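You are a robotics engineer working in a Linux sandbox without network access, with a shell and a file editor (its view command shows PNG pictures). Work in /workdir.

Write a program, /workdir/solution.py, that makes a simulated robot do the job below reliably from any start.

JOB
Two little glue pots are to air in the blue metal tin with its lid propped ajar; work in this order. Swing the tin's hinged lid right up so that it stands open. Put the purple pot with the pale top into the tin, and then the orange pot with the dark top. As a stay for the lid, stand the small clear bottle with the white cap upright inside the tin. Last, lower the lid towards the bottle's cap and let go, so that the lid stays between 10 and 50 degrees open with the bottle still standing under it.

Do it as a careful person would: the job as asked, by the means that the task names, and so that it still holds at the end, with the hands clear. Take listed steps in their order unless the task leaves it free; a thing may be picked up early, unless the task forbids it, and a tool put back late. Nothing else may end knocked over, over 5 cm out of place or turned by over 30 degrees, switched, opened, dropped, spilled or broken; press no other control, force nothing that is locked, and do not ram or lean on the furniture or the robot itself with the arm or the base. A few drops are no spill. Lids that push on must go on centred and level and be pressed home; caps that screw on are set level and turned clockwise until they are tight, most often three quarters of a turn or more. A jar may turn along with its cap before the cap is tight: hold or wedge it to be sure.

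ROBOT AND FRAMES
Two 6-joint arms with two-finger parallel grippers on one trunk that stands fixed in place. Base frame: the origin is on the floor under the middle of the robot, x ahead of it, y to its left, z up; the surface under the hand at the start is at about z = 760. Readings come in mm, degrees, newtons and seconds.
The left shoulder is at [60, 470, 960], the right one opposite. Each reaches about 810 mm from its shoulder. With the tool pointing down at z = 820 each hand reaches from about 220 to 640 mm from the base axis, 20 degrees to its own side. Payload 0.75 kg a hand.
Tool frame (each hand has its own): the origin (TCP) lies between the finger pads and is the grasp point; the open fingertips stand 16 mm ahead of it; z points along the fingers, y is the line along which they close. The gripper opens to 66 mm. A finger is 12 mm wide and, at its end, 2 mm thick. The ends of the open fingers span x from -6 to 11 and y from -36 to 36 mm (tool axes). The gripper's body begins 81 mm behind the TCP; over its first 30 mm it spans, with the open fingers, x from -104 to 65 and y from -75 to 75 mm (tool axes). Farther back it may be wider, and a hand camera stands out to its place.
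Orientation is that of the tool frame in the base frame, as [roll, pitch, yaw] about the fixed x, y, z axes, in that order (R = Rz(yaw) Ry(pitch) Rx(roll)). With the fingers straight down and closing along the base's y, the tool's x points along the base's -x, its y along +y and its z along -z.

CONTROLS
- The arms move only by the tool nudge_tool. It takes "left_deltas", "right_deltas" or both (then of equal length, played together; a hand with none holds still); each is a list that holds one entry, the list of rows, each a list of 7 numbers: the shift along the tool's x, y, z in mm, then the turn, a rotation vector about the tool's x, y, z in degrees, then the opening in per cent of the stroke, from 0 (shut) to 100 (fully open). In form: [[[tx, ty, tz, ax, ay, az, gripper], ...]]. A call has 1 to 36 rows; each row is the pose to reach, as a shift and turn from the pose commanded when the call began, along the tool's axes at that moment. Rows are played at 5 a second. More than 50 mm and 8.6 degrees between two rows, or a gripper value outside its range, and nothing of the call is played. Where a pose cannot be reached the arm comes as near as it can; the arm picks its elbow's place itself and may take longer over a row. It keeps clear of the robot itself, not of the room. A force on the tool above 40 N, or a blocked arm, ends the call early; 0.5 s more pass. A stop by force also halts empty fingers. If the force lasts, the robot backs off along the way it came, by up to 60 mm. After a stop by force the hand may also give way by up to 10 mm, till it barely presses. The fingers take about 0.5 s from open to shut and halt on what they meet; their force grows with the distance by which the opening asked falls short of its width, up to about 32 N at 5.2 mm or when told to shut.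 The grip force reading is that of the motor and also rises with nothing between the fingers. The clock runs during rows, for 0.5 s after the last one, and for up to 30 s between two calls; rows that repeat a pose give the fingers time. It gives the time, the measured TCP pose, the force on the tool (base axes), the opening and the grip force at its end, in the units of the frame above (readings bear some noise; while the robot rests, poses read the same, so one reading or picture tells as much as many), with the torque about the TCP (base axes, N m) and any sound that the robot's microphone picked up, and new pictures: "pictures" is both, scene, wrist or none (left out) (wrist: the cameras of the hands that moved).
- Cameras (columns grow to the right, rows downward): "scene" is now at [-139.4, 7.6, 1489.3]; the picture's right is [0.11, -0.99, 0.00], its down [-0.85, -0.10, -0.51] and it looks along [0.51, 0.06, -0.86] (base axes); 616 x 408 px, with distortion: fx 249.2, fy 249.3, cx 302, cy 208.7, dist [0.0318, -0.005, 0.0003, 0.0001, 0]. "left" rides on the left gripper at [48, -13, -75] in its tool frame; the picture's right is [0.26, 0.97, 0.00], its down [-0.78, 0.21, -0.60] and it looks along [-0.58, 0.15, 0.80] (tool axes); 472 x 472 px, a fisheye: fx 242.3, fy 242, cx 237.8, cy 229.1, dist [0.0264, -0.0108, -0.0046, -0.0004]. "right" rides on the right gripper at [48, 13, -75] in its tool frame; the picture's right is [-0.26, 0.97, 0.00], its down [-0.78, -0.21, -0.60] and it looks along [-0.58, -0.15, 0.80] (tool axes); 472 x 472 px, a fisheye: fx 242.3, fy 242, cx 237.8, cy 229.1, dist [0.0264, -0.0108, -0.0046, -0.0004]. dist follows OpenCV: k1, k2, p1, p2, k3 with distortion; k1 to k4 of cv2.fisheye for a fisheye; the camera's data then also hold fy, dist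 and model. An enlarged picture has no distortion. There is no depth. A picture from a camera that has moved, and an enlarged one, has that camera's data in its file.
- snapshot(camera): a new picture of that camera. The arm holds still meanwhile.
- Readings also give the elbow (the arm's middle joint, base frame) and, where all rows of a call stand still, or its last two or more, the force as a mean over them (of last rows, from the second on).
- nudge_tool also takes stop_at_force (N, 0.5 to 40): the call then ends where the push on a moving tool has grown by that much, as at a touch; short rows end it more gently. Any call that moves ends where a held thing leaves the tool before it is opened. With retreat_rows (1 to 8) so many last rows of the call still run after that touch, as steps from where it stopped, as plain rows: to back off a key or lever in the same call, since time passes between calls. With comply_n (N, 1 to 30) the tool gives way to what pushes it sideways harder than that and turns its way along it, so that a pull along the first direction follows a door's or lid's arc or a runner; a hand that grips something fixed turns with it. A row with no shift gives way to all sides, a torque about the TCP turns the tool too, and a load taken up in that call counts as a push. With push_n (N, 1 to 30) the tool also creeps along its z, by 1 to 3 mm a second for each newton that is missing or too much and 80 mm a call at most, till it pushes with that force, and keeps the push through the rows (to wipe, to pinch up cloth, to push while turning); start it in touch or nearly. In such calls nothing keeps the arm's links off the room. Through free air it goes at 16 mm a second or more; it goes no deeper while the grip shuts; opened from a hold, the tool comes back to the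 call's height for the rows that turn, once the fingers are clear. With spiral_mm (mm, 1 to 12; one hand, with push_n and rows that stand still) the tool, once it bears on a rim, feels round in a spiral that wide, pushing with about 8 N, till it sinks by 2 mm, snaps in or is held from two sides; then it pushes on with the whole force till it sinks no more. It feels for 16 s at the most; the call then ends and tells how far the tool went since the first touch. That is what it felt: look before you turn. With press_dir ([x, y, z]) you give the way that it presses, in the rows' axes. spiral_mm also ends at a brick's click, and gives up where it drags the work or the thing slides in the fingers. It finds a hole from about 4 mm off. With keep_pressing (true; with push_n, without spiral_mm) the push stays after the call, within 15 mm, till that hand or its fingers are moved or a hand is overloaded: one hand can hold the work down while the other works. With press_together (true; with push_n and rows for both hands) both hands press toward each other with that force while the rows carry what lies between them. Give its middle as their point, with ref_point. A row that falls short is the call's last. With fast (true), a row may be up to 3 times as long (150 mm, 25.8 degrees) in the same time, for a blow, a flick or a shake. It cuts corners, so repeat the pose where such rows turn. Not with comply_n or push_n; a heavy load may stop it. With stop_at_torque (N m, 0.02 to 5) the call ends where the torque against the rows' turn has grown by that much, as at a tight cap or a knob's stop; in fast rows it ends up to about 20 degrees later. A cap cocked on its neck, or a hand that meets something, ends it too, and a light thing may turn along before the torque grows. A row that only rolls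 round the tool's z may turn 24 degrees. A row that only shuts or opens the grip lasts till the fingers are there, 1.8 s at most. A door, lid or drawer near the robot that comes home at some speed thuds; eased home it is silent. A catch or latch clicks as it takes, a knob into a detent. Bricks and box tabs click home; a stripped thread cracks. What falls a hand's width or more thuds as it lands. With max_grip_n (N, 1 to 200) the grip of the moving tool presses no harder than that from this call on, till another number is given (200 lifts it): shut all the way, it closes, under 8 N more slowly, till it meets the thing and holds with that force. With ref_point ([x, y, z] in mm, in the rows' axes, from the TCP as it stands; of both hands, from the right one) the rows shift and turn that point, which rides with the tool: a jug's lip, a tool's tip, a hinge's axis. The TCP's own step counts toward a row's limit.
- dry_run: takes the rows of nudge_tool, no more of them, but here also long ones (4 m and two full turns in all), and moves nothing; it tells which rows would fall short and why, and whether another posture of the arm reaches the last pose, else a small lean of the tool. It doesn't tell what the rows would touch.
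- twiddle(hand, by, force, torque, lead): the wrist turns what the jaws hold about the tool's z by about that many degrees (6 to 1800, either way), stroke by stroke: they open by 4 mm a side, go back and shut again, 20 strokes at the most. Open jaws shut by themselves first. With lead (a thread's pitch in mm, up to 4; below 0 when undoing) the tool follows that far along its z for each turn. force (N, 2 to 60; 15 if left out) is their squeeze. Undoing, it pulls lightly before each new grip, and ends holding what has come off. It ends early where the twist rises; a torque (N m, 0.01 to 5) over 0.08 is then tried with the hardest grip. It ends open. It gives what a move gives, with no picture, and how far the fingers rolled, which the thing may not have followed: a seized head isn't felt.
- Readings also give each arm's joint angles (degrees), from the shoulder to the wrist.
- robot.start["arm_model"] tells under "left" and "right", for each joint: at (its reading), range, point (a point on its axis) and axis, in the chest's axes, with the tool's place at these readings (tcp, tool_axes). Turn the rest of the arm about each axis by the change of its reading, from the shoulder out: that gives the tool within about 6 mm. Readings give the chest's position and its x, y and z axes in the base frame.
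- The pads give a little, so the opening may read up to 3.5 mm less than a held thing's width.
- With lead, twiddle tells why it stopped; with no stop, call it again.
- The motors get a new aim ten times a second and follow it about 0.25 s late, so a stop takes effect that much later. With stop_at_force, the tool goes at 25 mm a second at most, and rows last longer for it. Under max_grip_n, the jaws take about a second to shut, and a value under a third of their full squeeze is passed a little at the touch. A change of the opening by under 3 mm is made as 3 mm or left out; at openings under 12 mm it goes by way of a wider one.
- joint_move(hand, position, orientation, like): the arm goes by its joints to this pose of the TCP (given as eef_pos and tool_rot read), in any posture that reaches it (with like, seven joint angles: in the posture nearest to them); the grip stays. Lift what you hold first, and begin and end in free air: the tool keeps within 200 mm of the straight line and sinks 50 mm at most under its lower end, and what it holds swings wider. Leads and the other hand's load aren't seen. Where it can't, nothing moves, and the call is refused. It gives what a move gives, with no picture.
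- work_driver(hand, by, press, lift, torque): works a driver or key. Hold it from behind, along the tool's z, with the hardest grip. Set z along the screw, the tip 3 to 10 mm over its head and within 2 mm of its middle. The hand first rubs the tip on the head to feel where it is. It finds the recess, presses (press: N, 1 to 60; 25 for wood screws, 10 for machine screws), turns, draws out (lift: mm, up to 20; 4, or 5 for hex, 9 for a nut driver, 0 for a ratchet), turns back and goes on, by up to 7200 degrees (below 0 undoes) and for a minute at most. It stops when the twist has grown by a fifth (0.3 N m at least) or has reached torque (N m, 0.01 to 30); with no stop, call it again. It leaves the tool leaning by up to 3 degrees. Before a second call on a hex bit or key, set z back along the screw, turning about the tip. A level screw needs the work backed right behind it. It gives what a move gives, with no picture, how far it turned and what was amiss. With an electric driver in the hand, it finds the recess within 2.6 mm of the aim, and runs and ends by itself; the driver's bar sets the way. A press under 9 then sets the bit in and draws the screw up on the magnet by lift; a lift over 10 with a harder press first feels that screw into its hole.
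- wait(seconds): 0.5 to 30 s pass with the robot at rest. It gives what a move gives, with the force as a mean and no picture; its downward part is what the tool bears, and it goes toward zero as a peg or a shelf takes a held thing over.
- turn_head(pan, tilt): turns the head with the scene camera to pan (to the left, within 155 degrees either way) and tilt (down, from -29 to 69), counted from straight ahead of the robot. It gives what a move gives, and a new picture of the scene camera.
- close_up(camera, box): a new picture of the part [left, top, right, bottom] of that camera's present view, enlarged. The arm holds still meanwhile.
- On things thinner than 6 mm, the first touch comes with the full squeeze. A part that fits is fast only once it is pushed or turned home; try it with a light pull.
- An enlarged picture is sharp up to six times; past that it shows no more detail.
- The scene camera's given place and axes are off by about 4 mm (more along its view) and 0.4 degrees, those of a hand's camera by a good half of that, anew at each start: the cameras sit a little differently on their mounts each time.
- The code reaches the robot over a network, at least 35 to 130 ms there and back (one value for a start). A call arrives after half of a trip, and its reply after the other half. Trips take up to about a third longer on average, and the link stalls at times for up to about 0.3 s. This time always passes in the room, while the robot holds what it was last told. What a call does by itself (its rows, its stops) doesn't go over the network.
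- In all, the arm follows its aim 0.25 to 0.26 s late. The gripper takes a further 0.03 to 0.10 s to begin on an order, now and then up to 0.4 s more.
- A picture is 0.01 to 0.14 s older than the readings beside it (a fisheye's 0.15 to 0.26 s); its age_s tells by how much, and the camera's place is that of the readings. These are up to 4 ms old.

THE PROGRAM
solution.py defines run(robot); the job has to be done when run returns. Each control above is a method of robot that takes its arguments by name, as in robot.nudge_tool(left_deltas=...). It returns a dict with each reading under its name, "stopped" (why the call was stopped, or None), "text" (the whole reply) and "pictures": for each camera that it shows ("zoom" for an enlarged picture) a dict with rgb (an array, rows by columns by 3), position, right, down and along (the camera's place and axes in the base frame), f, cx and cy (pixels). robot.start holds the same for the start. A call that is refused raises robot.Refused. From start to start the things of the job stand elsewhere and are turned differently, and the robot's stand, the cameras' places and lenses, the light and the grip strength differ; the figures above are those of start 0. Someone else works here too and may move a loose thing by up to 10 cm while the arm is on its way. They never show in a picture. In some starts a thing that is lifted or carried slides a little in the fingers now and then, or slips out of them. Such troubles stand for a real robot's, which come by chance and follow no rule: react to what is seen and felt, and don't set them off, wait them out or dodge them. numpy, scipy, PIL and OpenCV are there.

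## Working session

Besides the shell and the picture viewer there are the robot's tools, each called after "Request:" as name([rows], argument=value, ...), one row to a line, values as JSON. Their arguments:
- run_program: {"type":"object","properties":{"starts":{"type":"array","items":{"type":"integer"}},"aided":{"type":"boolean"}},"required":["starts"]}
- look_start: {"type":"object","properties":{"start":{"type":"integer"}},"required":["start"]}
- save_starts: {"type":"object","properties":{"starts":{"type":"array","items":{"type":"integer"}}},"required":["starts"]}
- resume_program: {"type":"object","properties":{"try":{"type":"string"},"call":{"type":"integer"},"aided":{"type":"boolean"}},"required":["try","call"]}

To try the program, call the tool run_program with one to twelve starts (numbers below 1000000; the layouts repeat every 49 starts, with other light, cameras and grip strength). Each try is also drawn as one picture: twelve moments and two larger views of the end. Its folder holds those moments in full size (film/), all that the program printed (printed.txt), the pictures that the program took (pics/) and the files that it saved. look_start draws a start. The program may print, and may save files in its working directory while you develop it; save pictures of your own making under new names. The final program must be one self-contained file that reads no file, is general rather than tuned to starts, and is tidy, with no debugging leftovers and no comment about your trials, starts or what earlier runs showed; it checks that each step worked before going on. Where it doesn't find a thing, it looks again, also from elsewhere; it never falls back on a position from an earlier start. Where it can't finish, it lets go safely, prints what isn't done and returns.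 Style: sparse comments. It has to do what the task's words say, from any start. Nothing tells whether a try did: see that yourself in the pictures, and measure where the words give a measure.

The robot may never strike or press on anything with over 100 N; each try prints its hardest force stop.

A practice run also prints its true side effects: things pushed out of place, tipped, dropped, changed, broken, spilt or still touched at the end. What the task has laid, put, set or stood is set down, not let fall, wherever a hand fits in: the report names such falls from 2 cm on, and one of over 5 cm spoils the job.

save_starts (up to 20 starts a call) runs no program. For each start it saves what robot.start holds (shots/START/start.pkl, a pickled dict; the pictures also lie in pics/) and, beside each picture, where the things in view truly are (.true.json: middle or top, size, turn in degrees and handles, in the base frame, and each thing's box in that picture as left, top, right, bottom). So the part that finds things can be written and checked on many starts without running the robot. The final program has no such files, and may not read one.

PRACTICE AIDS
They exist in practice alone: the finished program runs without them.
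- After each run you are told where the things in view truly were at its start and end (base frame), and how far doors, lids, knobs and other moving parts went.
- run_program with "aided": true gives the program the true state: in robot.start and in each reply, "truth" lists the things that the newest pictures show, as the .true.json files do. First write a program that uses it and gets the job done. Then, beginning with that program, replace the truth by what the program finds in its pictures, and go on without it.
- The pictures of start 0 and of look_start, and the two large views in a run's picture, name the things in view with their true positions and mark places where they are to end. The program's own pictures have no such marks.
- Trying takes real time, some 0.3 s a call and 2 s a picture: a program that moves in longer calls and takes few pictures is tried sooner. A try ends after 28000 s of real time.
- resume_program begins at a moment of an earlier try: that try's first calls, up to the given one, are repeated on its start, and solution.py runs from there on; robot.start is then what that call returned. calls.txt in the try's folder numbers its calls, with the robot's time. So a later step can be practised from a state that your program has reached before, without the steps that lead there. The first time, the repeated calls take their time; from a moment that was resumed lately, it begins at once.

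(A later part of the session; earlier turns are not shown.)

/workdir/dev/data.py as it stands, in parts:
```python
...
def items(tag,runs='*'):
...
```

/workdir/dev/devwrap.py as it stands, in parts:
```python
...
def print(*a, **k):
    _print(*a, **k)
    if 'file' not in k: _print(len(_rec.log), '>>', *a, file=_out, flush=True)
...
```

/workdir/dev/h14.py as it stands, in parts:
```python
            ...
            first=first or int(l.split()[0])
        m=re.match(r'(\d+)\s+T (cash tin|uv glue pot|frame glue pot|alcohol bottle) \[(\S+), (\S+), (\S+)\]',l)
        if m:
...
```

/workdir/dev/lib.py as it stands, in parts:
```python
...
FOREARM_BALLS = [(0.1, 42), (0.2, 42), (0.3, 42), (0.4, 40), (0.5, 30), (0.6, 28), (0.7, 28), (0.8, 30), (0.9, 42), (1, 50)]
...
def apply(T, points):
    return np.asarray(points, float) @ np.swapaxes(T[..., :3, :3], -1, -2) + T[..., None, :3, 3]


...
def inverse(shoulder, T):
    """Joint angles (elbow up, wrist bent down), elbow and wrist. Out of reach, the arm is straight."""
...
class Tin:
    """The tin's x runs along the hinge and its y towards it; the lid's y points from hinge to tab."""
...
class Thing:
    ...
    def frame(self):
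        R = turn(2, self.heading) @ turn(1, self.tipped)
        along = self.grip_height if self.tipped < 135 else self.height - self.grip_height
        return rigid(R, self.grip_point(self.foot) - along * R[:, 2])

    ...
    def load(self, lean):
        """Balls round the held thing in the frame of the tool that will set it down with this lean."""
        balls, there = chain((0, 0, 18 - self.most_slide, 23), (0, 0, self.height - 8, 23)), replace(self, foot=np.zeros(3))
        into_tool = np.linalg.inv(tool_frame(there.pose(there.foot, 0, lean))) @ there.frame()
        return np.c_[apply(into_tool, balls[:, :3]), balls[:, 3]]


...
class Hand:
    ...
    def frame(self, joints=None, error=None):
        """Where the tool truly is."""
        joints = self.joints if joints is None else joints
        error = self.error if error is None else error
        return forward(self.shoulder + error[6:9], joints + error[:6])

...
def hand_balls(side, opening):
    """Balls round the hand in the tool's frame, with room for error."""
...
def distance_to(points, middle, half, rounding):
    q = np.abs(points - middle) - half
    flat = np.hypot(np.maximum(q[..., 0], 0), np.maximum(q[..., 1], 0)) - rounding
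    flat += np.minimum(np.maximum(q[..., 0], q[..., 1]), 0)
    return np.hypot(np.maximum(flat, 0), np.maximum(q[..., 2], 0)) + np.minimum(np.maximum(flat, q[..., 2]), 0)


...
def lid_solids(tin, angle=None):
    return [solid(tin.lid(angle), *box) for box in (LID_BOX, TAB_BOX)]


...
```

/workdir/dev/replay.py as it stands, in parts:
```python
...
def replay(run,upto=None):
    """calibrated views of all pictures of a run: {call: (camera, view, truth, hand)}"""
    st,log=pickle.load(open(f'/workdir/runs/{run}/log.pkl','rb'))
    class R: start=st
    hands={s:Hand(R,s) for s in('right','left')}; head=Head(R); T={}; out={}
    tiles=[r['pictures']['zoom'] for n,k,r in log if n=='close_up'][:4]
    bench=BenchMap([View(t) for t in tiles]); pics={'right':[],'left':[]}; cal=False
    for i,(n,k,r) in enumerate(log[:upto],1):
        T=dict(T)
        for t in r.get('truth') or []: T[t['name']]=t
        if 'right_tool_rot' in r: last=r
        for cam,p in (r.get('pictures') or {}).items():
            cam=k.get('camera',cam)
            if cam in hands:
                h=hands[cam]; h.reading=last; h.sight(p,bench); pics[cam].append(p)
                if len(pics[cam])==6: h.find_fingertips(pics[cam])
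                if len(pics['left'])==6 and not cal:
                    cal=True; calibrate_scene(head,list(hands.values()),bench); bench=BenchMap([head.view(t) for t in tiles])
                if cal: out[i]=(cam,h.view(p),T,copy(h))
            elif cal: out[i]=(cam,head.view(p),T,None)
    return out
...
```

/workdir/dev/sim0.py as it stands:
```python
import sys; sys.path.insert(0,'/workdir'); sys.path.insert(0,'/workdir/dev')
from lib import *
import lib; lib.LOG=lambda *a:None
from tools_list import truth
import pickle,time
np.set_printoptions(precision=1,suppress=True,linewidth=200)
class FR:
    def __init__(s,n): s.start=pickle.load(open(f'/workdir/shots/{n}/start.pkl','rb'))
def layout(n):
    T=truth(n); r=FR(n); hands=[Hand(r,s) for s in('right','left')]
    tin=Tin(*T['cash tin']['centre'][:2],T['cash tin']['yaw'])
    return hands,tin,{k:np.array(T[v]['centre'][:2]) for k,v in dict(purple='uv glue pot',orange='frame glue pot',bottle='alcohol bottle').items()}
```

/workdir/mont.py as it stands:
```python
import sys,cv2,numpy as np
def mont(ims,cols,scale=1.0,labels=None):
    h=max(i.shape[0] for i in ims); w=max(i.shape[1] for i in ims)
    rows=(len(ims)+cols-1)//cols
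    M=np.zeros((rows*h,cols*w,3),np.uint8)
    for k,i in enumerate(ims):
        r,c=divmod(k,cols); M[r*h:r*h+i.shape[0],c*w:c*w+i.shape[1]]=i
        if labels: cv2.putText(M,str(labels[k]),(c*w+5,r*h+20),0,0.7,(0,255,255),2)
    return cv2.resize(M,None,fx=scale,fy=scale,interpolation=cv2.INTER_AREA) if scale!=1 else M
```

View /workdir/runs/026_start277/film.png

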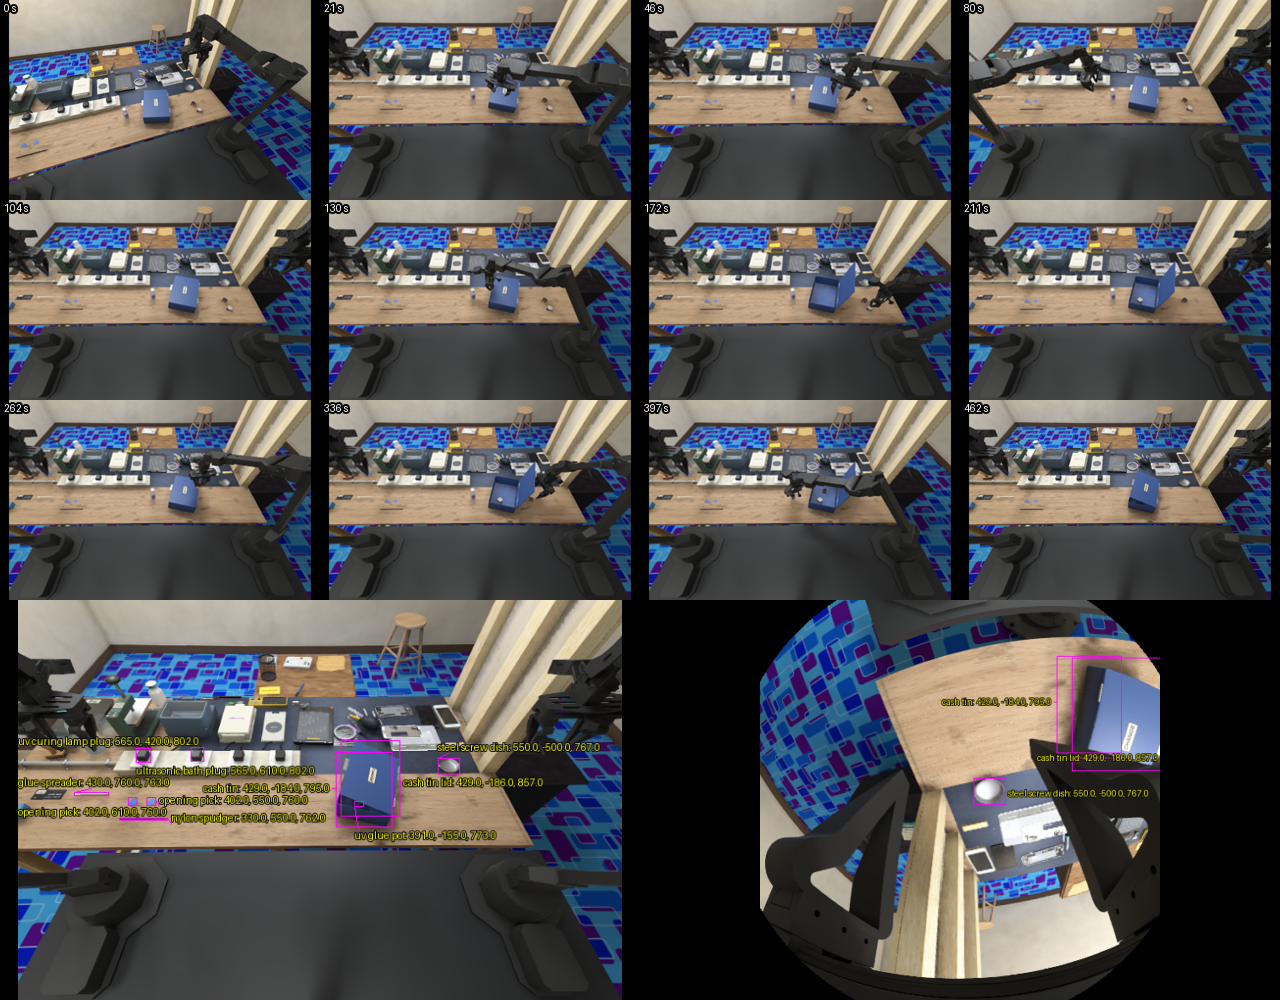

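```bash
cd /workdir/dev && cat > k1.py <<'E'
from replay import *
run,call=sys.argv[1],int(sys.argv[2])
V=replay(run,call)
h=[v[3] for k,v in sorted(V.items()) if v[0]=='right' or v[0]=='left'][-1]
st,log=pickle.load(open(f'/workdir/runs/{run}/log.pkl','rb'))
T={}
for n,k,r in log[:call-1]:
    for t in r.get('truth') or []: T[t['name']]=t
tin=Tin(*T['cash tin']['centre'][:2],T['cash tin']['yaw'],105.0)
for c in (call,call+1):
    n,k,r=log[c-1]
    rows=np.array(k[h.side+'_deltas'][0])
    h.reading=r; end=h.frame()
    # rows relative to start; reconstruct from the end pose
    F=from_twist
    steps=[F(x[:6]) for x in rows]
    base=end@np.linalg.inv(steps[-1])
    balls=hand_balls(h.side,34)
    for s in steps:
        Tt=base@s
        q,el,wr=inverse(h.shoulder,Tt)
        sh,th=np.transpose(FOREARM_BALLS)
        arm=wr+sh[:,None]*(el-wr)
        pts=np.r_[apply(Tt,balls[:,:3]),arm]; rad=np.r_[balls[:,3],th]
        best=(1e9,)
        for into,*size in lid_solids(tin):
            g=distance_to(apply(into,pts),*size)-rad
            i=g.argmin()
            if g[i]<best[0]: best=(g[i],i,balls[i] if i<len(balls) else 'arm',apply(into,pts[i:i+1])[0])
        print(c,Tt[:3,3],q,'%.1f'%best[0],*best[1:])
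E
OMP_NUM_THREADS=1 python3 k1.py 026_start277 91
```

```text
91 [ 386.2 -465.6  858.9] [  1.5   5.8 124.6  -1.7  47.4 -29.2] 48.5 2 [ -85.    0. -118.   39.] [ 84.1 177.   89.3]
91 [ 374.2 -460.2  866.8] [  2.6   2.9 126.5  -1.6  48.4 -30.1] 43.3 2 [ -85.    0. -118.   39.] [ 69.3 183.4  83.5]
91 [ 362.5 -455.9  874.9] [  3.4   0.  128.2  -1.6  49.7 -30.8] 40.2 2 [ -85.    0. -118.   39.] [ 55.2 190.5  79. ]
91 [ 350.7 -451.6  883. ] [  4.4  -2.9 129.8  -1.5  51.1 -31.5] 36.5 2 [ -85.    0. -118.   39.] [ 41.1 197.5  74.5]
91 [ 339.  -447.3  891.2] [  5.5  -5.9 131.3  -1.4  52.7 -32.2] 32.1 2 [ -85.    0. -118.   39.] [ 27.  204.7  70. ]
91 [ 327.3 -443.   899.4] [  6.6  -8.8 132.6  -1.3  54.4 -32.7] 30.4 2 [ -85.    0. -118.   39.] [ 12.9 211.8  65.6]
91 [ 320.4 -436.8  909.4] [  8.1 -11.1 132.6  -1.2  56.7 -31.9] 28.1 2 [ -85.    0. -118.   39.] [  4.1 220.3  58.5]
91 [ 324.8 -427.   925.5] [ 10.  -12.2 130.2  -1.1  59.5 -30.5] 26.8 2 [ -85.    0. -118.   39.] [  4.  234.3  44.4]
91 [ 324.  -418.2  938. ] [ 11.8 -13.2 128.5  -1.   62.3 -29.1] 28.8 2 [ -85.    0. -118.   39.] [  0.7 244.2  33.1]
91 [ 323.3 -409.4  950.5] [ 13.6 -14.  126.7  -1.   65.  -27.7] 33.9 2 [ -85.    0. -118.   39.] [ -2.5 254.2  21.9]
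91 [ 310.9 -399.5  950.4] [ 16.3 -15.2 127.8  -0.9  66.  -25.6] 29.3 2 [ -85.    0. -118.   39.] [-15.9 251.   14.8]
91 [ 301.8 -387.7  952.9] [ 19.4 -16.3 128.3  -0.8  66.8 -23.2] 28.1 2 [ -85.    0. -118.   39.] [-28.4 250.9   5. ]
91 [ 292.7 -375.9  955.4] [ 22.6 -17.3 128.6  -0.8  67.6 -20.8] 29.9 2 [ -85.    0. -118.   39.] [-40.8 250.9  -4.8]
91 [ 283.5 -364.1  958. ] [ 25.9 -18.1 128.8  -0.7  68.3 -18.3] 35.0 2 [ -85.    0. -118.   39.] [-53.3 250.8 -14.6]
91 [ 277.1 -350.6  963.6] [ 29.2 -18.8 128.2  -0.6  69.1 -15.7] 30.2 69 [-14.   28.5 -56.   16. ] [-123.   204.4   34.9]
91 [ 269.  -338.   967.6] [ 32.6 -19.2 127.8  -0.5  69.8 -13. ] 27.1 69 [-14.   28.5 -56.   16. ] [-134.4  205.9   24.5]
91 [ 259.6 -326.1  970.3] [ 36.1 -19.6 127.5  -0.4  70.6 -10.4] 29.1 55 [ -6.4  27.6 -37.   12.9] [-149.   189.6   26.8]
91 [ 250.3 -314.2  973.1] [ 39.5 -19.7 127.1  -0.3  71.2  -7.7] 34.5 30 [ -6.4 -27.6 -37.   12.9] [-112.4  197.2   42.3]
91 [ 241.2 -302.4  972. ] [ 42.9 -18.8 126.5  -0.2  71.9  -5. ] 24.9 30 [ -6.4 -27.6 -37.   12.9] [-123.8  193.3   33.1]
91 [ 237.7 -288.4  969.3] [ 45.7 -16.9 125.4  -0.1  71.5  -3.6] 13.3 30 [ -6.4 -27.6 -37.   12.9] [-130.4  187.2   20.7]
91 [ 238.5 -273.2  966.8] [ 47.8 -14.6 123.8  -0.   70.7  -3.5] 3.5 30 [ -6.4 -27.6 -37.   12.9] [-133.4  180.6    6.2]
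91 [ 238.9 -258.4  964.3] [ 49.8 -12.2 122.1   0.   70.1  -3.9] 5.5 31 [ -7.  -28.5 -42.   14. ] [-135.5  178.9   -9.7]
91 [ 239.3 -243.6  961.8] [ 51.6  -9.8 120.2   0.1  69.6  -4.2] 12.4 42 [ 12.  -28.5 -42.   14. ] [-145.   177.    -6.6]
91 [ 244.3 -232.2  956.8] [ 52.2  -7.3 118.5   0.1  68.7  -4.2] 13.0 43 [ 20.  -28.5 -46.   15. ] [-145.5  174.8  -11.1]
91 [ 244.3 -232.2  956.8] [ 52.2  -7.3 118.5   0.1  68.7  -4.2] 13.0 43 [ 20.  -28.5 -46.   15. ] [-145.5  174.8  -11.1]
92 [ 254.5 -227.   949.8] [ 50.9  -4.6 117.    0.7  68.   -4.4] 8.7 43 [ 20.  -28.5 -46.   15. ] [-137.1  166.   -16.3]
92 [ 264.7 -219.5  941.7] [ 50.4  -1.8 115.5   0.7  66.7  -3.9] 10.4 43 [ 20.  -28.5 -46.   15. ] [-129.8  155.8  -23.4]
92 [ 274.9 -212.   933.7] [ 49.9   1.  113.8   0.6  65.6  -3.3] 15.6 11 [ 19. -60. -93.  23.] [-92.3 193.4 -32.1]
92 [ 285.1 -204.5  925.6] [ 49.4   3.7 112.    0.6  64.6  -2.8] 17.4 11 [ 19. -60. -93.  23.] [-85.2 183.4 -38.7]
92 [ 295.3 -197.   917.6] [ 48.9   6.5 110.1   0.6  63.7  -2.1] 22.4 11 [ 19. -60. -93.  23.] [-78.1 173.3 -45.4]
92 [ 305.5 -189.5  909.6] [ 48.5   9.2 108.    0.6  63.   -1.5] 29.0 11 [ 19. -60. -93.  23.] [-71.  163.3 -52. ]
92 [ 315.7 -181.9  901.6] [ 48.2  12.  105.8   0.5  62.5  -0.8] 35.7 11 [ 19. -60. -93.  23.] [-63.9 153.2 -58.7]
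92 [ 325.9 -174.4  893.6] [ 47.8  14.7 103.5   0.5  62.   -0.2] 42.4 11 [ 19. -60. -93.  23.] [-56.9 143.2 -65.4]
92 [ 336.1 -166.9  885.7] [ 47.5  17.5 101.    0.5  61.7   0.6] 49.1 11 [ 19. -60. -93.  23.] [-49.9 133.1 -72.1]
92 [ 346.3 -159.3  877.7] [47.1 20.2 98.4  0.5 61.6  1.3] 55.8 11 [ 19. -60. -93.  23.] [-42.8 123.1 -78.8]
92 [ 357.8 -159.6  874.3] [46.  22.  96.2  0.4 62.3  1.6] 57.1 11 [ 19. -60. -93.  23.] [-32.6 119.4 -80.1]
92 [ 372.3 -164.3  874.5] [44.2 23.1 94.3  0.3 63.   1.7] 55.2 11 [ 19. -60. -93.  23.] [-18.9 120.2 -78.2]
92 [ 386.8 -169.   874.7] [42.5 24.3 92.3  0.3 63.8  1.8] 53.3 11 [ 19. -60. -93.  23.] [ -5.4 121.  -76.3]
92 [ 401.2 -173.7  874.9] [40.9 25.6 90.2  0.2 64.7  1.9] 51.5 11 [ 19. -60. -93.  23.] [  8.1 121.7 -74.5]
92 [ 415.7 -178.3  875.2] [39.3 26.9 87.9  0.2 65.6  2.1] 49.7 11 [ 19. -60. -93.  23.] [ 21.6 122.5 -72.7]
92 [ 430.1 -183.   875.4] [37.8 28.3 85.4  0.1 66.6  2.4] 47.9 11 [ 19. -60. -93.  23.] [ 35.  123.3 -70.9]
92 [ 444.5 -187.7  875.7] [36.3 29.9 82.7  0.  67.7  2.7] 46.2 11 [ 19. -60. -93.  23.] [ 48.4 124.1 -69.2]
92 [ 459.  -192.4  876. ] [34.8 31.5 79.9 -0.  68.9  3. ] 44.6 11 [ 19. -60. -93.  23.] [ 61.8 124.8 -67.6]
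92 [ 473.4 -197.1  876.3] [33.5 33.2 76.8 -0.  70.2  3.4] 43.0 11 [ 19. -60. -93.  23.] [ 75.1 125.6 -66. ]
92 [ 473.4 -197.1  876.3] [33.5 33.2 76.8 -0.  70.2  3.4] 43.0 11 [ 19. -60. -93.  23.] [ 75.1 125.6 -66. ]
```

```bash
cd /workdir/runs && python3 - <<'E'
import pickle
st,log=pickle.load(open('026_start277/log.pkl','rb'))
r=log[91][2]; print({k:v for k,v in r.items() if k not in('pictures','truth','text')}); print(r['text'])
E
grep -l "heard" 0*/log.txt | wc -l; grep -h "heard" 02[0-6]*/log.txt | sed 's/^[0-9]* *//' | cut -c1-90 | sort | uniq -c; grep "heard" 02[0-6]*/log.txt | cut -c1-60 | head -30
for s in 275 278 282; do echo == $s; grep -B7 -A3 '>> Try' 026_start$s/log.txt | cut -c1-170; done
```

```text
{'stopped': None, 'time_s': 250.1, 'left_eef_pos': [303.6, 504.2, 1102.9], 'left_tool_rot': [-179.6, -0.1, 178.8], 'left_force': [0.1, 0.0, 0.5], 'left_wrist_torque': [-0.02, 0.04, 0.0], 'left_grip_width': 66.0, 'left_gripper_force': 0.1, 'left_joint angles': [-8.2, -20.7, 0.0, 102.9, 0.3, 98.0, -9.4], 'left_elbow': [10.0, 463.1, 1262.0], 'right_eef_pos': [473.4, -195.6, 877.2], 'right_tool_rot': [178.7, 0.8, -151.4], 'right_force': [-15.3, -9.7, -1.3], 'right_wrist_torque': [0.16, -0.29, 0.0], 'right_grip_width': 32.8, 'right_gripper_force': 17.2, 'right_joint angles': [33.1, 32.6, 0.0, 77.7, 1.4, 68.9, 3.9], 'right_elbow': [236.9, -355.2, 1181.0], "right joints allow a turn about the tool's z of": [170.0, -180.0], 'chest position': [-0.1, -0.2, 960.1], 'chest axes': [[1.0, 0.0, 0.0], [0.0, 1.0, 0.0], [0.0, 0.0, 1.0]], 'head pan, tilt': [-0.1, 54.9], 'heard': 'thud'}
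time_s: 250.1
left_eef_pos: [303.6, 504.2, 1102.9]
left_tool_rot: [-179.6, -0.1, 178.8]
left_force: [0.1, 0.0, 0.5]
left_wrist_torque: [-0.02, 0.04, 0.0]
left_grip_width: 66.0
left_gripper_force: 0.1
left_joint angles: [-8.2, -20.7, 0.0, 102.9, 0.3, 98.0, -9.4]
left_elbow: [10.0, 463.1, 1262.0]
right_eef_pos: [473.4, -195.6, 877.2]
right_tool_rot: [178.7, 0.8, -151.4]
right_force: [-15.3, -9.7, -1.3]
right_wrist_torque: [0.16, -0.29, 0.0]
right_grip_width: 32.8
right_gripper_force: 17.2
right_joint angles: [33.1, 32.6, 0.0, 77.7, 1.4, 68.9, 3.9]
right_elbow: [236.9, -355.2, 1181.0]
right joints allow a turn about the tool's z of: [170.0, -180.0]
chest position: [-0.1, -0.2, 960.1]
chest axes: [[1.0, 0.0, 0.0], [0.0, 1.0, 0.0], [0.0, 0.0, 1.0]]
head pan, tilt: [-0.1, 54.9]
heard: thud
28
      1 # nudge_tool ['heard: thud', 'stopped in row 10 (right hand): the held thing left the tool
      1 # nudge_tool ['heard: thud', 'stopped in row 7 (right hand): the held thing left the tool;
      1 # nudge_tool ['heard: thud', 'stopped in row 8 (right hand): the held thing left the tool;
      1 # nudge_tool ['heard: thud', 'stopped in row 9 (right hand): the held thing left the tool;
     23 # nudge_tool ['heard: thud']
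      2 # nudge_tool ['heard: thud, thud']
      1 # nudge_tool ['heard: thud, thud, thud']
      1 # nudge_tool ['heard: thud, thud, thud, thud']
020_start213/log.txt:107   # nudge_tool ['heard: thud']
020_start213/log.txt:133   # nudge_tool ['heard: thud']
020_start215/log.txt:102   # nudge_tool ['heard: thud']
020_start215/log.txt:128   # nudge_tool ['heard: thud, thud,
020_start217/log.txt:71   # nudge_tool ['heard: thud']
020_start217/log.txt:84   # nudge_tool ['heard: thud']
020_start217/log.txt:98   # nudge_tool ['heard: thud']
020_start219/log.txt:90   # nudge_tool ['heard: thud', 'stop
020_start219/log.txt:107   # nudge_tool ['heard: thud', 'sto
020_start222/log.txt:88   # nudge_tool ['heard: thud']
020_start222/log.txt:101   # nudge_tool ['heard: thud']
020_start222/log.txt:115   # nudge_tool ['heard: thud']
020_start223/log.txt:80   # nudge_tool ['heard: thud, thud, 
020_start223/log.txt:94   # nudge_tool ['heard: thud']
020_start223/log.txt:108   # nudge_tool ['heard: thud']
020_start226/log.txt:72   # nudge_tool ['heard: thud']
020_start228/log.txt:83   # nudge_tool ['heard: thud']
020_start228/log.txt:97   # nudge_tool ['heard: thud']
022_start239/log.txt:54   # nudge_tool ['heard: thud, thud']
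022_start243/log.txt:112   # nudge_tool ['heard: thud, thud'
022_start244/log.txt:135   # nudge_tool ['heard: thud']
022_start245/log.txt:74   # nudge_tool ['heard: thud']
022_start246/log.txt:116   # nudge_tool ['heard: thud']
024_start258/log.txt:109   # nudge_tool ['heard: thud']
024_start259/log.txt:91   # nudge_tool ['heard: thud']
024_start261/log.txt:130   # nudge_tool ['heard: thud']
025_start266/log.txt:71   # nudge_tool ['heard: thud']
025_start267/log.txt:72   # nudge_tool ['heard: thud']
026_start275/log.txt:116   # nudge_tool ['heard: thud', 'sto
026_start275/log.txt:163   # nudge_tool ['heard: thud', 'sto
== 275
112   T alcohol bottle [388.0, 118.0, 808.0]  0
113   T alcohol bottle [389.0, 118.0, 808.0]  0
113 width 31.60
114   T alcohol bottle [351.0, 98.0, 848.0]  1
115   T alcohol bottle [231.0, -94.0, 927.0]  1
116   # nudge_tool ['heard: thud', 'stopped in row 7 (right hand): the held thing left the tool; the commanded pose is now the measured one']
116   T alcohol bottle [256.0, -199.0, 777.0]  90
116 >> Trying to put the bottle into the tin: the right hand has lost its hold.
122 scene tin Tin(434.6,-105.5,36.6,105.0) 0.99
123 spot bottle 0.62 [524.4 151.8 760. ] False
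123 spot bottle 0.61 [454.6 150.7 760. ] False
--
156 fit bottle 1.00 [ 321.7 -369.6  760. ] 90.00 315.43
158 fit bottle 0.92 [ 321.7 -369.4  760. ] 90.00 315.22
159 at thing [-0.5  0.1  0.1]
161 width 32.00
162   T alcohol bottle [312.0, -367.0, 855.0]  90
163   # nudge_tool ['heard: thud', 'stopped in row 9 (right hand): the held thing left the tool; the commanded pose is now the measured one']
163   T alcohol bottle [375.0, -315.0, 777.0]  90
163 >> Trying to put the bottle into the tin: the right hand has lost its hold.
169 scene tin Tin(434.6,-105.5,36.6,105.0) 1.00
170 spot bottle 0.64 [454.4 150.5 760. ] False
170 spot bottle 0.63 [524.2 151.7 760. ] False
== 278
81 spot bottle 1.00 [412.4 178.  760. ] False
81 NEXT put the purple pot into the tin
81 carry purple pot right 5.01 [ 350.  -344.2  780.5   75.     0.     0. ] [445.5 -70.  784.5  90.    0.    0. ] 3 877.01
83 spot purple pot 0.96 [ 350.1 -347.5  760. ] False
84   T uv glue pot [278.0, -329.0, 769.0]  0
85 fallen purple pot 0.00 None 0.00 0.00
85 fit purple pot -0.16 None 0.00 0.00
85 >> Trying to put the purple pot into the tin: the purple pot is not where it should be.
89 scene tin Tin(432.1,-7.2,101.5,105.0) 0.88
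90 spot purple pot 0.95 [ 282.5 -327.1  760. ] False
91 spot orange pot 1.00 [ 348.  -275.4  760. ] False
== 282
83 spot bottle 0.97 [403.3 139.8 760. ] False
83 NEXT put the orange pot into the tin
83 carry orange pot right 6.03 [ 418.3 -276.6  780.9  105.    10.     0. ] [371.  -56.3 784.9 150.   10.    0. ] 5 878.74
84   T frame glue pot [454.0, -330.0, 769.0]  0
85   T frame glue pot [456.0, -333.0, 769.0]  0
85 fallen orange pot 0.87 [ 447.3 -332.6  760. ] 0.00 16.03
85 fit orange pot 0.71 [ 447.3 -332.6  760. ] 0.00 16.03
85 >> Trying to put the orange pot into the tin: the orange pot is not where it should be.
88 scene tin Tin(430.0,-66.3,-121.6,105.0) 0.94
89 spot orange pot 0.95 [ 449.1 -336.1  760. ] False
90 spot bottle 0.97 [403.4 139.8 760. ] False
```

```bash
cd /workdir/dev && cat p2_view.py
```

```text
class View:
    """A picture with its lens and the camera's frame in the world."""

    def __init__(self, picture, frame=None):
        self.rgb = np.asarray(picture["rgb"], np.float32)
        axes = np.column_stack([picture["right"], picture["down"], picture["along"]])
        given = rigid(Rotation.from_matrix(axes).as_matrix(), picture["position"])
        self.frame = given if frame is None else frame
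        self.focal = np.array([picture["f"], picture.get("fy", picture["f"])], float)
        self.centre = np.array([picture["cx"], picture["cy"]], float)
        self.model, self.k = picture.get("model"), picture.get("dist")
        self.clear = np.zeros(self.rgb.shape[:2], np.float32)
        self.clear[2:-2, 2:-2] = 1
        if self.model == "fisheye":
            self.clear[norm(np.indices(self.clear.shape[::-1]).T - self.centre) > self.focal[0]] = 0

    @property
    def eye(self):
        return self.frame[:3, 3]

    def project(self, points):
        d = (np.asarray(points, float) - self.eye) @ self.frame[:3, :3]
        if self.model == "fisheye":
            r = np.hypot(d[..., 0], d[..., 1]) + 1e-9
            t = np.arctan2(r, d[..., 2])
            bent = t * np.polyval([*self.k[3::-1], 1], np.minimum(t * t, 1))
            xy = d[..., :2] * (bent / r)[..., None]
        else:
            xy = d[..., :2] / np.maximum(d[..., 2:], 1e-3)
            if self.model:
                r2 = np.minimum((xy**2).sum(-1, keepdims=True), 4)
                xy = xy * (1 + r2 * (self.k[0] + r2 * self.k[1]))
        return xy * self.focal + self.centre

    def pixels_per_mm(self, points):
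        return self.focal[0] / norm(np.asarray(points) - self.eye)

    def at_height(self, point, z):
        """The point at another height that shows in the same place."""
        return point + (point - self.eye) * (z - point[2]) / (point[2] - self.eye[2])

    def sees(self, points):
        return sample(self.clear, self.project(points)) > 0.99

    def hide(self, points, grow=7):
        """Leave out the part of the picture that a convex body covers."""
        uv = np.clip(self.project(points), -20000, 20000).astype(np.int32)
        hull = cv2.convexHull(uv)
        cv2.fillConvexPoly(self.clear, hull, 0)
        cv2.polylines(self.clear, [hull], True, 0, grow)

    def from_above(self, xs, ys, z):
        """The picture laid onto a level plane, indexed [x, y], and where that is valid."""
        uv = self.project(grid(xs, ys, [z]).reshape(len(xs), len(ys), 3))
        return sample(self.rgb, uv), sample(self.clear, uv) > 0.99


def sample(image, uv):
    flat = np.clip(uv, -1e4, 1e4).reshape(-1, 2).astype(np.float32)
    count, width = len(flat), 1024
    flat = np.pad(flat, ((0, width - count % width), (0, 0))).reshape(-1, width, 2)
    values = cv2.remap(image, flat, None, cv2.INTER_LINEAR)
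    return values.reshape(-1, *image.shape[2:])[:count].reshape(uv.shape[:-1] + image.shape[2:])


def blur(image, sigma):
    return cv2.GaussianBlur(image, (0, 0), sigma)


def peak_offset(before, at, after):
    return np.clip(0.5 * (after - before) / np.maximum(2 * at - before - after, 1e-9), -1, 1)


class BenchMap:
    """The grain of the wooden bench at 1 mm a pixel, against which cameras are located."""
    XS, YS = np.arange(200.0, 510), np.arange(-640.0, 640)

    def __init__(self, views):
        self.camera = views[0].frame
        layers = [self.grain(view, self.YS) for view in views]
        cover = sum(mask for _, mask in layers)
        self.texture = sum(texture for texture, _ in layers) / np.maximum(cover, 1)
        self.wood = np.minimum(cover, 1)

    def grain(self, view, ys):
        rgb, valid = view.from_above(self.XS, ys, BENCH_Z)
        red, _, blue = np.moveaxis(blur(rgb, 1), -1, 0)
        wood = valid & (red > 1.04 * blue) & (red < 2.4 * blue) & (red > 40)
        mask = cv2.erode(wood.astype(np.float32), np.ones((5, 5)))
        light = np.log(rgb.mean(2) + 5) * mask
        fine, broad = (blur(light, s) / (blur(mask, s) + 1e-4) for s in (1, 6))
        return np.clip(fine - broad, -0.06, 0.06) * mask, mask

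    def is_bare(self, points):
        return sample(blur(self.wood, 18), (points[:, :2] - [self.XS[0], self.YS[0]])[:, ::-1]) > 0.9

    def matches(self, view, search, half):
        """Pairs of bench points: where a patch seems to be, and where the map has it."""
        reach = min(1.9 * (view.eye[2] - BENCH_Z) + 60, 1100)
        first, last = np.searchsorted(self.YS, view.eye[1] + np.array([-reach, reach]))
        if last - first < 4 * half:
            return np.zeros((2, 0, 3))
        texture, mask = self.grain(view, self.YS[first:last])
        pairs = []
        for i, j in grid(np.arange(half, len(self.XS) - half, 14), np.arange(first + half, last - half, 14)):
            seems = np.array([self.XS[i], self.YS[j], BENCH_Z])
            own = np.s_[i - half:i + half + 1, j - first - half:j - first + half + 1]
            if norm(seems - view.eye) > reach or mask[own].mean() < 0.85:
                continue
            if self.wood[i - half:i + half + 1, j - half:j + half + 1].mean() < 0.6:
                continue
            a, b = max(0, i - half - search), max(0, j - half - search)
            area = self.texture[a:i + half + search + 1, b:j + half + search + 1]
            score = cv2.matchTemplate(area, texture[own], cv2.TM_CCOEFF_NORMED)
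            _, best, _, (v, u) = cv2.minMaxLoc(score)
            if best > 0.45 and 0 < u < score.shape[0] - 1 and 0 < v < score.shape[1] - 1:
                x = self.XS[a + half + u] + peak_offset(*score[u - 1:u + 2, v])
                y = self.YS[b + half + v] + peak_offset(*score[u, v - 1:v + 2])
                pairs.append((seems, (x, y, BENCH_Z)))
        return np.reshape(pairs, (-1, 2, 3)).swapaxes(0, 1)

    def locate(self, view, search):
        """Gives rays in the camera's axes and the bench points they meet, or None if the grain is not found."""
        view = copy(view)
        for radius, half in ((search, 20), (8, 16), (4, 14)):
            seems, truly = self.matches(view, radius, half)
            if len(seems) < 20:
                return None
            frame, rays = view.frame, (seems - view.eye) @ view.frame[:3, :3]
            x = np.zeros(6)
            for scale in (radius / 3, radius / 8, 0):
                fit = least_squares(lambda x: (on_bench(frame @ from_twist(x), rays) - truly[:, :2]).ravel(),
                                    x, loss="cauchy", f_scale=max(scale, 0.6))
                x = fit.x
            view.frame = frame @ from_twist(x)
        good = norm(fit.fun.reshape(-1, 2)) < 1.2
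        if good.sum() < 20 or good.mean() < 0.7:
            return None
        some = np.flatnonzero(good)[np.linspace(0, good.sum() - 1, min(good.sum(), 40)).astype(int)]
        return rays[some], truly[some]


def on_bench(camera, rays):
    d, eye = rays @ camera[:3, :3].T, camera[:3, 3]
    return eye[:2] + d[:, :2] * (BENCH_Z - eye[2]) / d[:, 2:]


def edge_normals(view, points, tangents):
    uv = view.project(points)
    along = view.project(points + 0.5 * tangents) - uv
    return uv, along[..., ::-1] * [1, -1] / (norm(along)[..., None] + 1e-9)


def fit_edges(view, model, start, slack, reaches, image=None):
    """Move a model's outline onto the picture's edges.

    model(x) gives outline points and tangents; it is shown the first x, too, to settle which are visible.
    Gives x and, for each point, whether it is in view and whether it has found an edge.
    """
    image = blur(np.sqrt(view.rgb) if image is None else image, 0.7).reshape(*view.clear.shape, -1)
    x = start = np.array(start, float)
    for reach in reaches:
        outline = model(x)
        points, tangents = outline(x)
        uv, normal = edge_normals(view, points, tangents)
        scale = view.pixels_per_mm(points)
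        span = np.maximum(reach * scale, 2.0)
        steps = span[:, None] * np.linspace(-1, 1, 8 * int(span.max(initial=2) / 2) + 1)
        probes = uv[:, None] + steps[..., None] * normal[:, None]
        across = normal[:, None] * 0.75
        strength = norm(sum(sample(image, probes + side + across) - sample(image, probes + side - across)
                            for side in np.multiply.outer([-2, 0, 2], across[..., ::-1] * [1, -1]))
                        .reshape(*steps.shape, image.shape[2])) / 3
        in_view = (sample(view.clear, probes) > 0.99).all(1)
        best = (strength * (1 - 0.5 * (steps / span[:, None]) ** 2)).argmax(1)
        rows, k = np.arange(len(uv)), np.clip(best, 1, steps.shape[1] - 2)
        offset = steps[rows, k] + peak_offset(*(strength[rows, k + d] for d in (-1, 0, 1))) * np.diff(steps)[:, 0]
        found = in_view & (best == k) & (strength[rows, k] > 0.3)
        edge = uv + offset[:, None] * normal
        weight = found * np.minimum(strength[rows, k], 1)

        def misses(x):
            return ((view.project(outline(x)[0]) - edge) * normal).sum(1)

        for _ in range(3):
            robust = weight / np.hypot(1, misses(x) / np.maximum(span / 3, 0.8))
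            x = least_squares(lambda x: np.r_[misses(x) * robust, (x - start) / slack], x, max_nfev=8).x
    return x, in_view, found & (np.abs(misses(x)) < np.maximum(1.2 * scale, 1.2))


def line_points(a, b, spacing, trim=2.0):
    a, b = np.array(a, float), np.array(b, float)
    length = norm(b - a)
    t = np.linspace(trim, length - trim, max(2, round(length / spacing)))
    return np.stack([a + np.outer(t, b - a) / length, np.tile((b - a) / length, (len(t), 1))])


def box_outline(box, eye, spacing):
    """Points and tangents on the silhouette of a box, seen from eye in the box's own frame."""
    facing = np.array([eye < box[0], eye > box[1]])
    parts = [np.zeros((2, 0, 3))]
    for axis in range(3):
        i, j = (axis + 1) % 3, (axis + 2) % 3
        for a, b in grid([0, 1], [0, 1]):
            if facing[a, i] != facing[b, j] and box[1, axis] - box[0, axis] > 8:
                ends = box.copy()
                ends[:, i], ends[:, j] = box[a, i], box[b, j]
                parts.append(line_points(*ends, spacing))
    return np.concatenate(parts, 1)


def behind_box(box, eye, points):
    with np.errstate(divide="ignore", invalid="ignore"):
        t = (box[:, None] - eye) / (points - eye)
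    enter, leave = t.min(0).max(1), t.max(0).min(1)
    return (enter < leave) & (leave > 0) & (enter < 1 - 1 / norm(points - eye))


def tin_outline(tin, eye):
    """The edges that show from eye: a function of the tin's state, and each point's part."""
    body, lid = tin.body(), tin.lid()
    body_eye, lid_eye = (apply(np.linalg.inv(T), [eye])[0] for T in (body, lid))
    parts = {"lid": box_outline(LID_BOX, lid_eye, 7), "tab": box_outline(TAB_BOX, lid_eye, 2.5)}
    parts["tab"] = parts["tab"][:, parts["tab"][0, :, 1] > TAB_BOX[0, 1] + 1]
    if lid_eye[2] > 0.2 * norm(lid_eye):
        parts["label"] = box_outline(LABEL_BOX, lid_eye, 5)
    walls = []
    for axis, sign in grid([0, 1], [-1, 1]):
        ends = np.array([-TIN_HALF + 10, TIN_HALF - 10])
        ends[:, axis] = sign * TIN_HALF[axis]
        if sign * body_eye[axis] > TIN_HALF[axis] + 15:
            walls.append(line_points(*np.c_[ends, [BENCH_Z + 1] * 2], 14))
        if tin.angle > 8:
            walls.append(line_points(*np.c_[ends, [TIN_RIM_Z] * 2], 7))
    if walls:
        parts["body"] = np.concatenate(walls, 1)
    names = np.concatenate([[name] * part.shape[1] for name, part in parts.items()])
    local = np.concatenate(list(parts.values()), 1)

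    def outline(state):
        frames = np.where((names == "body")[:, None, None], state.body(), state.lid())
        points, tangents = (frames[:, :3, :3] @ local[..., None])[..., 0]
        return points + frames[:, :3, 3], tangents

    world = outline(tin)[0]
    in_lid, in_body = (apply(np.linalg.inv(T), world) for T in (lid, body))
    hidden = behind_box(LID_BOX + [[0, 0, 0.8], [0, 0, -0.8]], lid_eye, in_lid) & (names != "lid")
    hidden |= behind_box(TAB_BOX + [[-1], [1]], lid_eye, in_lid) & (names != "tab")
    hidden |= behind_box(TIN_BOX + [[1], [-1]], body_eye, in_body)
    hidden |= behind_box(HINGE_BOX, lid_eye, 3 * in_lid - 2 * lid_eye) & (names != "body") & (tin.angle > 8)
    names, local = names[~hidden], local[:, ~hidden]
    return outline, names


def fit_tin(view, tin, pivot, slack, reaches):
    """Refine a tin, which may also seem to lie higher and be tipped about a pivot.

    Gives the tin, its seeming rise and, for each part in view, the share of its outline that was found.
    """
    parts = {}

    def model(x):
        outline, names = tin_outline(Tin(*x[:4]), view.eye)
        along = np.abs(outline(tin)[1] @ tin.body()[:3, 0]) > 0.7
        parts.update({name: names == name for name in ("lid", "tab", "label")}, along=along, across=~along, all=True)

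        def tipped(x):
            points, tangents = outline(Tin(*x[:4]))
            return apply(from_twist(np.r_[0, 0, x[4:], 0]), points - pivot) + pivot, tangents
        return tipped

    x, in_view, found = fit_edges(view, model, [*astuple(tin), 0, 0, 0], np.array(slack), reaches)
    shares = {name: found[part & in_view].mean() for name, part in parts.items() if (part & in_view).sum() >= 6}
    return Tin(*x[:4].tolist()), x[4], shares


def fit_near_tin(view, guess, pivot):
    slack, fits = [2, 2, 0.5, 0.4 if guess.is_ajar() else 0.01, 0.8, 0.2, 0.2], []
    for reaches in (5, 3, 1.5, 1.5), (3, 1.5), (9, 5, 3, 1.5), (7, 4, 2, 1.5):
        tin, rise, shares = fit_tin(view, guess, pivot, slack, reaches)
        fits.append((min(shares.get("all", 0), shares.get("along", 1) + 0.2, shares.get("across", 1) + 0.2), tin, rise))
        if fits[-1][0] > 0.92:
            break
    return max(fits, key=lambda fit: fit[0])


def fit_distant_tin(view, guess):
    """Refine a rough guess. Gives the tin and a score up to 1."""
    middle = np.array([guess.x, guess.y, TIN_RIM_Z])
    tin, rise, shares = fit_tin(view, guess, middle, [20, 20, 10, 10 if guess.angle else 0.01, 5, 0.2, 0.2], (14, 8, 4, 2))
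    x, y, _ = [tin.x, tin.y, 0] - rise * (middle - view.eye) / (middle - view.eye)[2]
    angle = tin.angle if tin.is_ajar() else LID_OPEN * (tin.angle > 90)
    marks = [shares.get("lid", 0) + 0.08] if angle > 8 else [shares[part] + 0.3 for part in ("tab", "label") if part in shares]
    return Tin(x, y, tin.yaw, angle), min(shares.get("all", 0), min(marks, default=0))


def blueness(rgb):
    red, green, blue = np.moveaxis(rgb + 8, -1, 0)
    return np.clip((np.log(blue / red) - 0.25) / 0.25, 0, 1) * (green > 0.95 * red)


def is_tin_place(xy):
    return (np.abs(np.subtract(xy, [450, 0])) < [190, 440]).all(-1)


def shut_tin_guesses(view, count=3):
    """Places where a blue rectangle of the lid's size, with a label in its middle, lies; each both ways round."""
    step = 4.0
    xs, ys = np.arange(120, 800, step), np.arange(-720, 720, step)
    rgb, _ = view.from_above(xs, ys, HINGE_Z + LID_BOX[1, 2])
    light = np.log(rgb[..., 2] + 20)
    blue = blueness(rgb) * np.exp(-blur(np.abs(light - blur(light, 1.5)), 1) / 0.1)
    blue *= np.clip(rgb[..., 2] / np.percentile(rgb[..., 2], 60), 0, 1)
    offsets = grid(*[np.arange(-42, 43) * step] * 2).reshape(85, 85, 2)
    yaws, scores = np.arange(0, 180, 4.0), []
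    for yaw in yaws:
        local = np.abs(Tin(0, 0, yaw).local(offsets))
        out = (local - TIN_HALF).max(-1)
        label = (local < (LABEL_BOX[1, :2] - LABEL_BOX[0, :2]) / 2).all(-1)
        zones = ((out < -16) & ~label, 0.6), ((out < 0) & (out >= -16), 0.8), ((out >= 0) & (out < 16), -0.8), (label, -0.4)
        scores.append(cv2.filter2D(blue.astype(np.float32), -1, sum(w * z / z.sum() for z, w in zones)))
    scores, guesses = np.array(scores), []
    scores[:, ~is_tin_place(grid(xs, ys)).reshape(len(xs), -1)] = -9
    for _ in range(count):
        k, i, j = np.unravel_index(scores.argmax(), scores.shape)
        guesses.append([Tin(xs[i], ys[j], yaws[k]), Tin(xs[i], ys[j], yaws[k] - 180)])
        scores[:, max(0, i - 12):i + 12, max(0, j - 12):j + 12] = -9
    return guesses


def edge_maps(view, spread):
    """How strongly edges of eight directions stand out."""
    image = blur(np.log(view.rgb + 20), 1)
    slopes = [np.clip(cv2.Sobel(image, -1, *d) / 0.3, -1, 1) for d in ((1, 0), (0, 1))]
    edges = [blur(norm(np.cos(a) * slopes[0] + np.sin(a) * slopes[1]).astype(np.float32), spread)
             for a in np.arange(8) * np.pi / 8]
    return np.array(edges) - np.mean(edges, 0)


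def best_shift(view, edges, points, tangents, reach, step):
    """The level shift that lays an outline best onto edges, and its score."""
    shifts = grid(*[np.arange(-reach, reach + 1, step)] * 2, [0])
    sector = np.round(bearing(edge_normals(view, points, tangents)[1]) / 22.5).astype(int) % 8
    uv = np.clip(view.project(points + shifts[:, None]), 0, np.array(view.clear.shape[::-1]) - 1).astype(int)
    score = edges[sector, uv[..., 1], uv[..., 0]].mean(1)
    return shifts[score.argmax()], score.max()


def best_of(scored, count):
    return [item for _, item in sorted(scored, key=lambda pair: -pair[0])[:count]]


def shifted_tin_guesses(view, tin):
    """Places near a tin's last one where its outline lies on edges."""
    edges = edge_maps(view, 3 * view.pixels_per_mm([tin.x, tin.y, TIN_RIM_Z]))
    outline, guesses = tin_outline(tin, view.eye)[0], []
    for yaw in tin.yaw + np.arange(-30, 31, 3):
        (dx, dy, _), score = best_shift(view, edges, *outline(replace(tin, yaw=yaw)), 114.0, 6)
        guesses.append((score, Tin(tin.x + dx, tin.y + dy, yaw, tin.angle)))
    return best_of(guesses, 4)


def hue_map(view, thing):
    logs = np.log(view.rgb + 10)
    return (logs.min(2) if thing.rim_hue is None else logs @ thing.rim_hue).astype(np.float32)


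def find_tops(view, thing, low, high, floor_z):
    """Places within a rectangle where the thing's round top shows: (score, foot), the best first."""
    if (high <= low).any():
        return []
    border, r = 25, thing.top_radius
    xs, ys = (np.arange(a - border, b + border + 0.5) for a, b in zip(low, high))
    points = grid(xs, ys, [floor_z + thing.height]).reshape(len(xs), len(ys), 3)
    hue = blur(hue_map(view, thing), max(0.3, 0.35 * view.pixels_per_mm(points[::10, ::10]).max()))
    flat = np.where(view.sees(points), sample(hue, view.project(points)), np.float32("nan"))

    def at(radius, direction):
        dx, dy = radius * direction[:2] + border
        size = len(ys) - 2 * border, len(xs) - 2 * border
        return cv2.warpAffine(flat, np.array([[1, 0, -dy], [0, 1, -dx]]), size)

    total, count = 0, 0
    for d in turn(2, np.arange(0, 360, 15))[..., 0]:
        if thing.rim_hue is None:
            contrast = (np.minimum(at(r - 1.3, d), at(r - 7, d)) - at(r + 1.3, d)) / 0.15
        else:
            rim = at(r + 0.8, d)
            contrast = np.minimum(rim - np.maximum(at(r - 2, d), at(r - 8, d)), 2 * (rim - at(r + 6, d) + 0.03)) / 0.1
        total, count = total + np.tanh(np.nan_to_num(contrast)), count + np.isfinite(contrast)
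    score, found = total / np.maximum(count, 16), []
    smooth = np.pad(blur(score, 1.0), 1, "edge")
    while len(found) < 3 and score.max() > 0.25:
        i, j = np.unravel_index(np.where(score > 0.25, smooth[1:-1, 1:-1], -1).argmax(), score.shape)
        offset = peak_offset(*smooth[i:i + 3, j + 1]), peak_offset(*smooth[i + 1, j:j + 3])
        found.append((float(score[i, j]), np.r_[np.add(low, (i, j)) + offset, floor_z]))
        score[max(0, i - 20):i + 20, max(0, j - 20):j + 20] = 0
    return sorted(found, key=lambda hit: -hit[0])


def thing_outline(thing, eye):
    """The edges that show from eye: a function of the thing's state."""
    eye = apply(np.linalg.inv(thing.frame()), [eye])[0]
    outward = turn(2, np.arange(0, 360, 10))[..., 0]
    parts = []
    for radius, low, high in thing.parts:
        facing = outward @ eye > radius
        arcs = [(low, facing | (eye[2] < low))] + [(high, facing | (eye[2] > high))] * (high == thing.height)
        for height, shows in arcs:
            parts.append(np.stack([(radius - 0.3) * outward + [0, 0, height], outward @ turn(2, 90).T])[:, shows])
        if norm(eye[:2]) > 2 * radius:
            for side in (-1, 1):
                edge = radius * turn(2, bearing(eye) + side * np.degrees(np.arccos(radius / norm(eye[:2]))))[:, 0]
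                parts.append(line_points(edge + [0, 0, low], edge + [0, 0, high], 2.5))
    points, tangents = np.concatenate(parts, 1)
    return lambda state: (apply(state.frame(), points), tangents @ state.frame()[:3, :3].T)


def fit_thing(view, guess, reach):
    """Refine where and how a thing lies. Gives the share of its edges that was found, and the thing."""
    def state(x):
        return replace(guess, foot=x[:3], tipped=x[3], heading=x[4])

    def model(x):
        outline = thing_outline(state(x), view.eye)
        return lambda x: outline(state(x))

    slack = np.array([5, 5, 1, 8 if guess.tipped % 90 else 0.01, 10])
    fits = []
    for reaches in (reach, 3, 1.5), (2, 1.5):
        x, in_view, found = fit_edges(view, model, [*guess.foot, guess.tipped, guess.heading], slack, reaches)
        x[2:4] = guess.foot[2], np.clip(round(x[3]), 0, max(guess.tipped, 90))
        fits.append((found.sum() / max(in_view.sum(), 0.5 * len(found), 1), state(x)))
    return max(fits, key=lambda fit: fit[0])


def best_silhouette(view, hue, thing, reach):
    """The level shift at which a thing's hue best fills its silhouette: a score up to 1, and the shifted thing."""
    middle, eye = thing.grip_point(thing.foot), apply(np.linalg.inv(thing.frame()), [view.eye])[0]
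    shifts = grid(*[np.arange(-reach, reach + 1, 2)] * 2, [0])
    moves = (view.project(middle + shifts) - view.project(middle))[:, None]
    hull = cv2.convexHull(view.project(thing.circles()).reshape(-1, 2).astype(np.float32))[:, 0]
    rim = polyline(np.r_[hull, hull[:1]], cv2.arcLength(hull, True) / 48)
    along = np.roll(rim, -1, 0) - np.roll(rim, 1, 0)
    outward = along[:, ::-1] * [1, -1] / norm(along)[:, None] * view.pixels_per_mm(middle)
    deep, inside, outside = (sample(hue, rim + d * outward + moves) for d in (-5, -1.5, 3))
    score = np.tanh((np.maximum(deep, inside) - outside) / 0.12).mean(1)
    if thing.rim_hue is None:
        score -= norm(eye[:2]) < 0.5 * norm(eye)
    else:
        top_shows = eye[2] > thing.height / 2
        face = view.project(apply(thing.frame(), grid([-6, 6], [-6, 6], [thing.height * top_shows])))
        coloured = (sample(hue, face + moves) > outside.mean(1, keepdims=True) + 0.1).mean(1)
        score -= np.abs(coloured - (not top_shows)) * max(abs(eye[2]) / norm(eye) - 0.15, 0.01)
    return score.max(), replace(thing, foot=thing.foot + shifts[score.argmax()])


def find_fallen(view, thing, low, high, floor_z):
    """How the thing most likely lies within a rectangle: a score up to 1, and the thing."""
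    places = grid(*(np.arange(a, b, 2) for a, b in zip(low + [20, 0], high)), [BENCH_Z + THING_RADIUS])
    places, found = places[view.sees(places)], [(0.0, thing)]
    if not len(places):
        return found[0]
    scale, hue = np.median(view.pixels_per_mm(places)), blur(np.maximum(hue_map(view, thing), 0.22), 0.6)
    strength = sample(blur(np.maximum(hue - blur(hue, 30 * scale), 0) ** 2, 6 * scale), view.project(places))
    slants, ends = ([25, 45, 65, 90], [0]) if thing.rim_hue is None else ([90], [0, 180])

    def laid(place, tipped, heading):
        guess = replace(thing, foot=np.array([0, 0, floor_z(place[:2])]), tipped=tipped, heading=heading)
        mark = apply(guess.frame(), [(0, 0, thing.height - 9)])[0]
        return best_silhouette(view, hue, replace(guess, foot=guess.foot + view.at_height(place, mark[2]) - mark), 12)

    while len(found) < 28 and strength.max() > 0.008:
        place = places[strength.argmax()]
        strength[norm(places - place) < 30] = 0
        guesses = best_of([laid(place, *way) for way in grid(slants, np.arange(0, 360, 10))], 3)
        guesses += best_of([laid(place, end, 0) for end in ends], 1)
        for share, fitted in (fit_thing(view, guess, 4) for guess in guesses):
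            whole = view.sees(fitted.circles()).mean() > 0.8
            found.append((whole * (share + best_silhouette(view, hue, fitted, 0)[0]) / 2, fitted))
    return max(found, key=lambda hit: hit[0])
```

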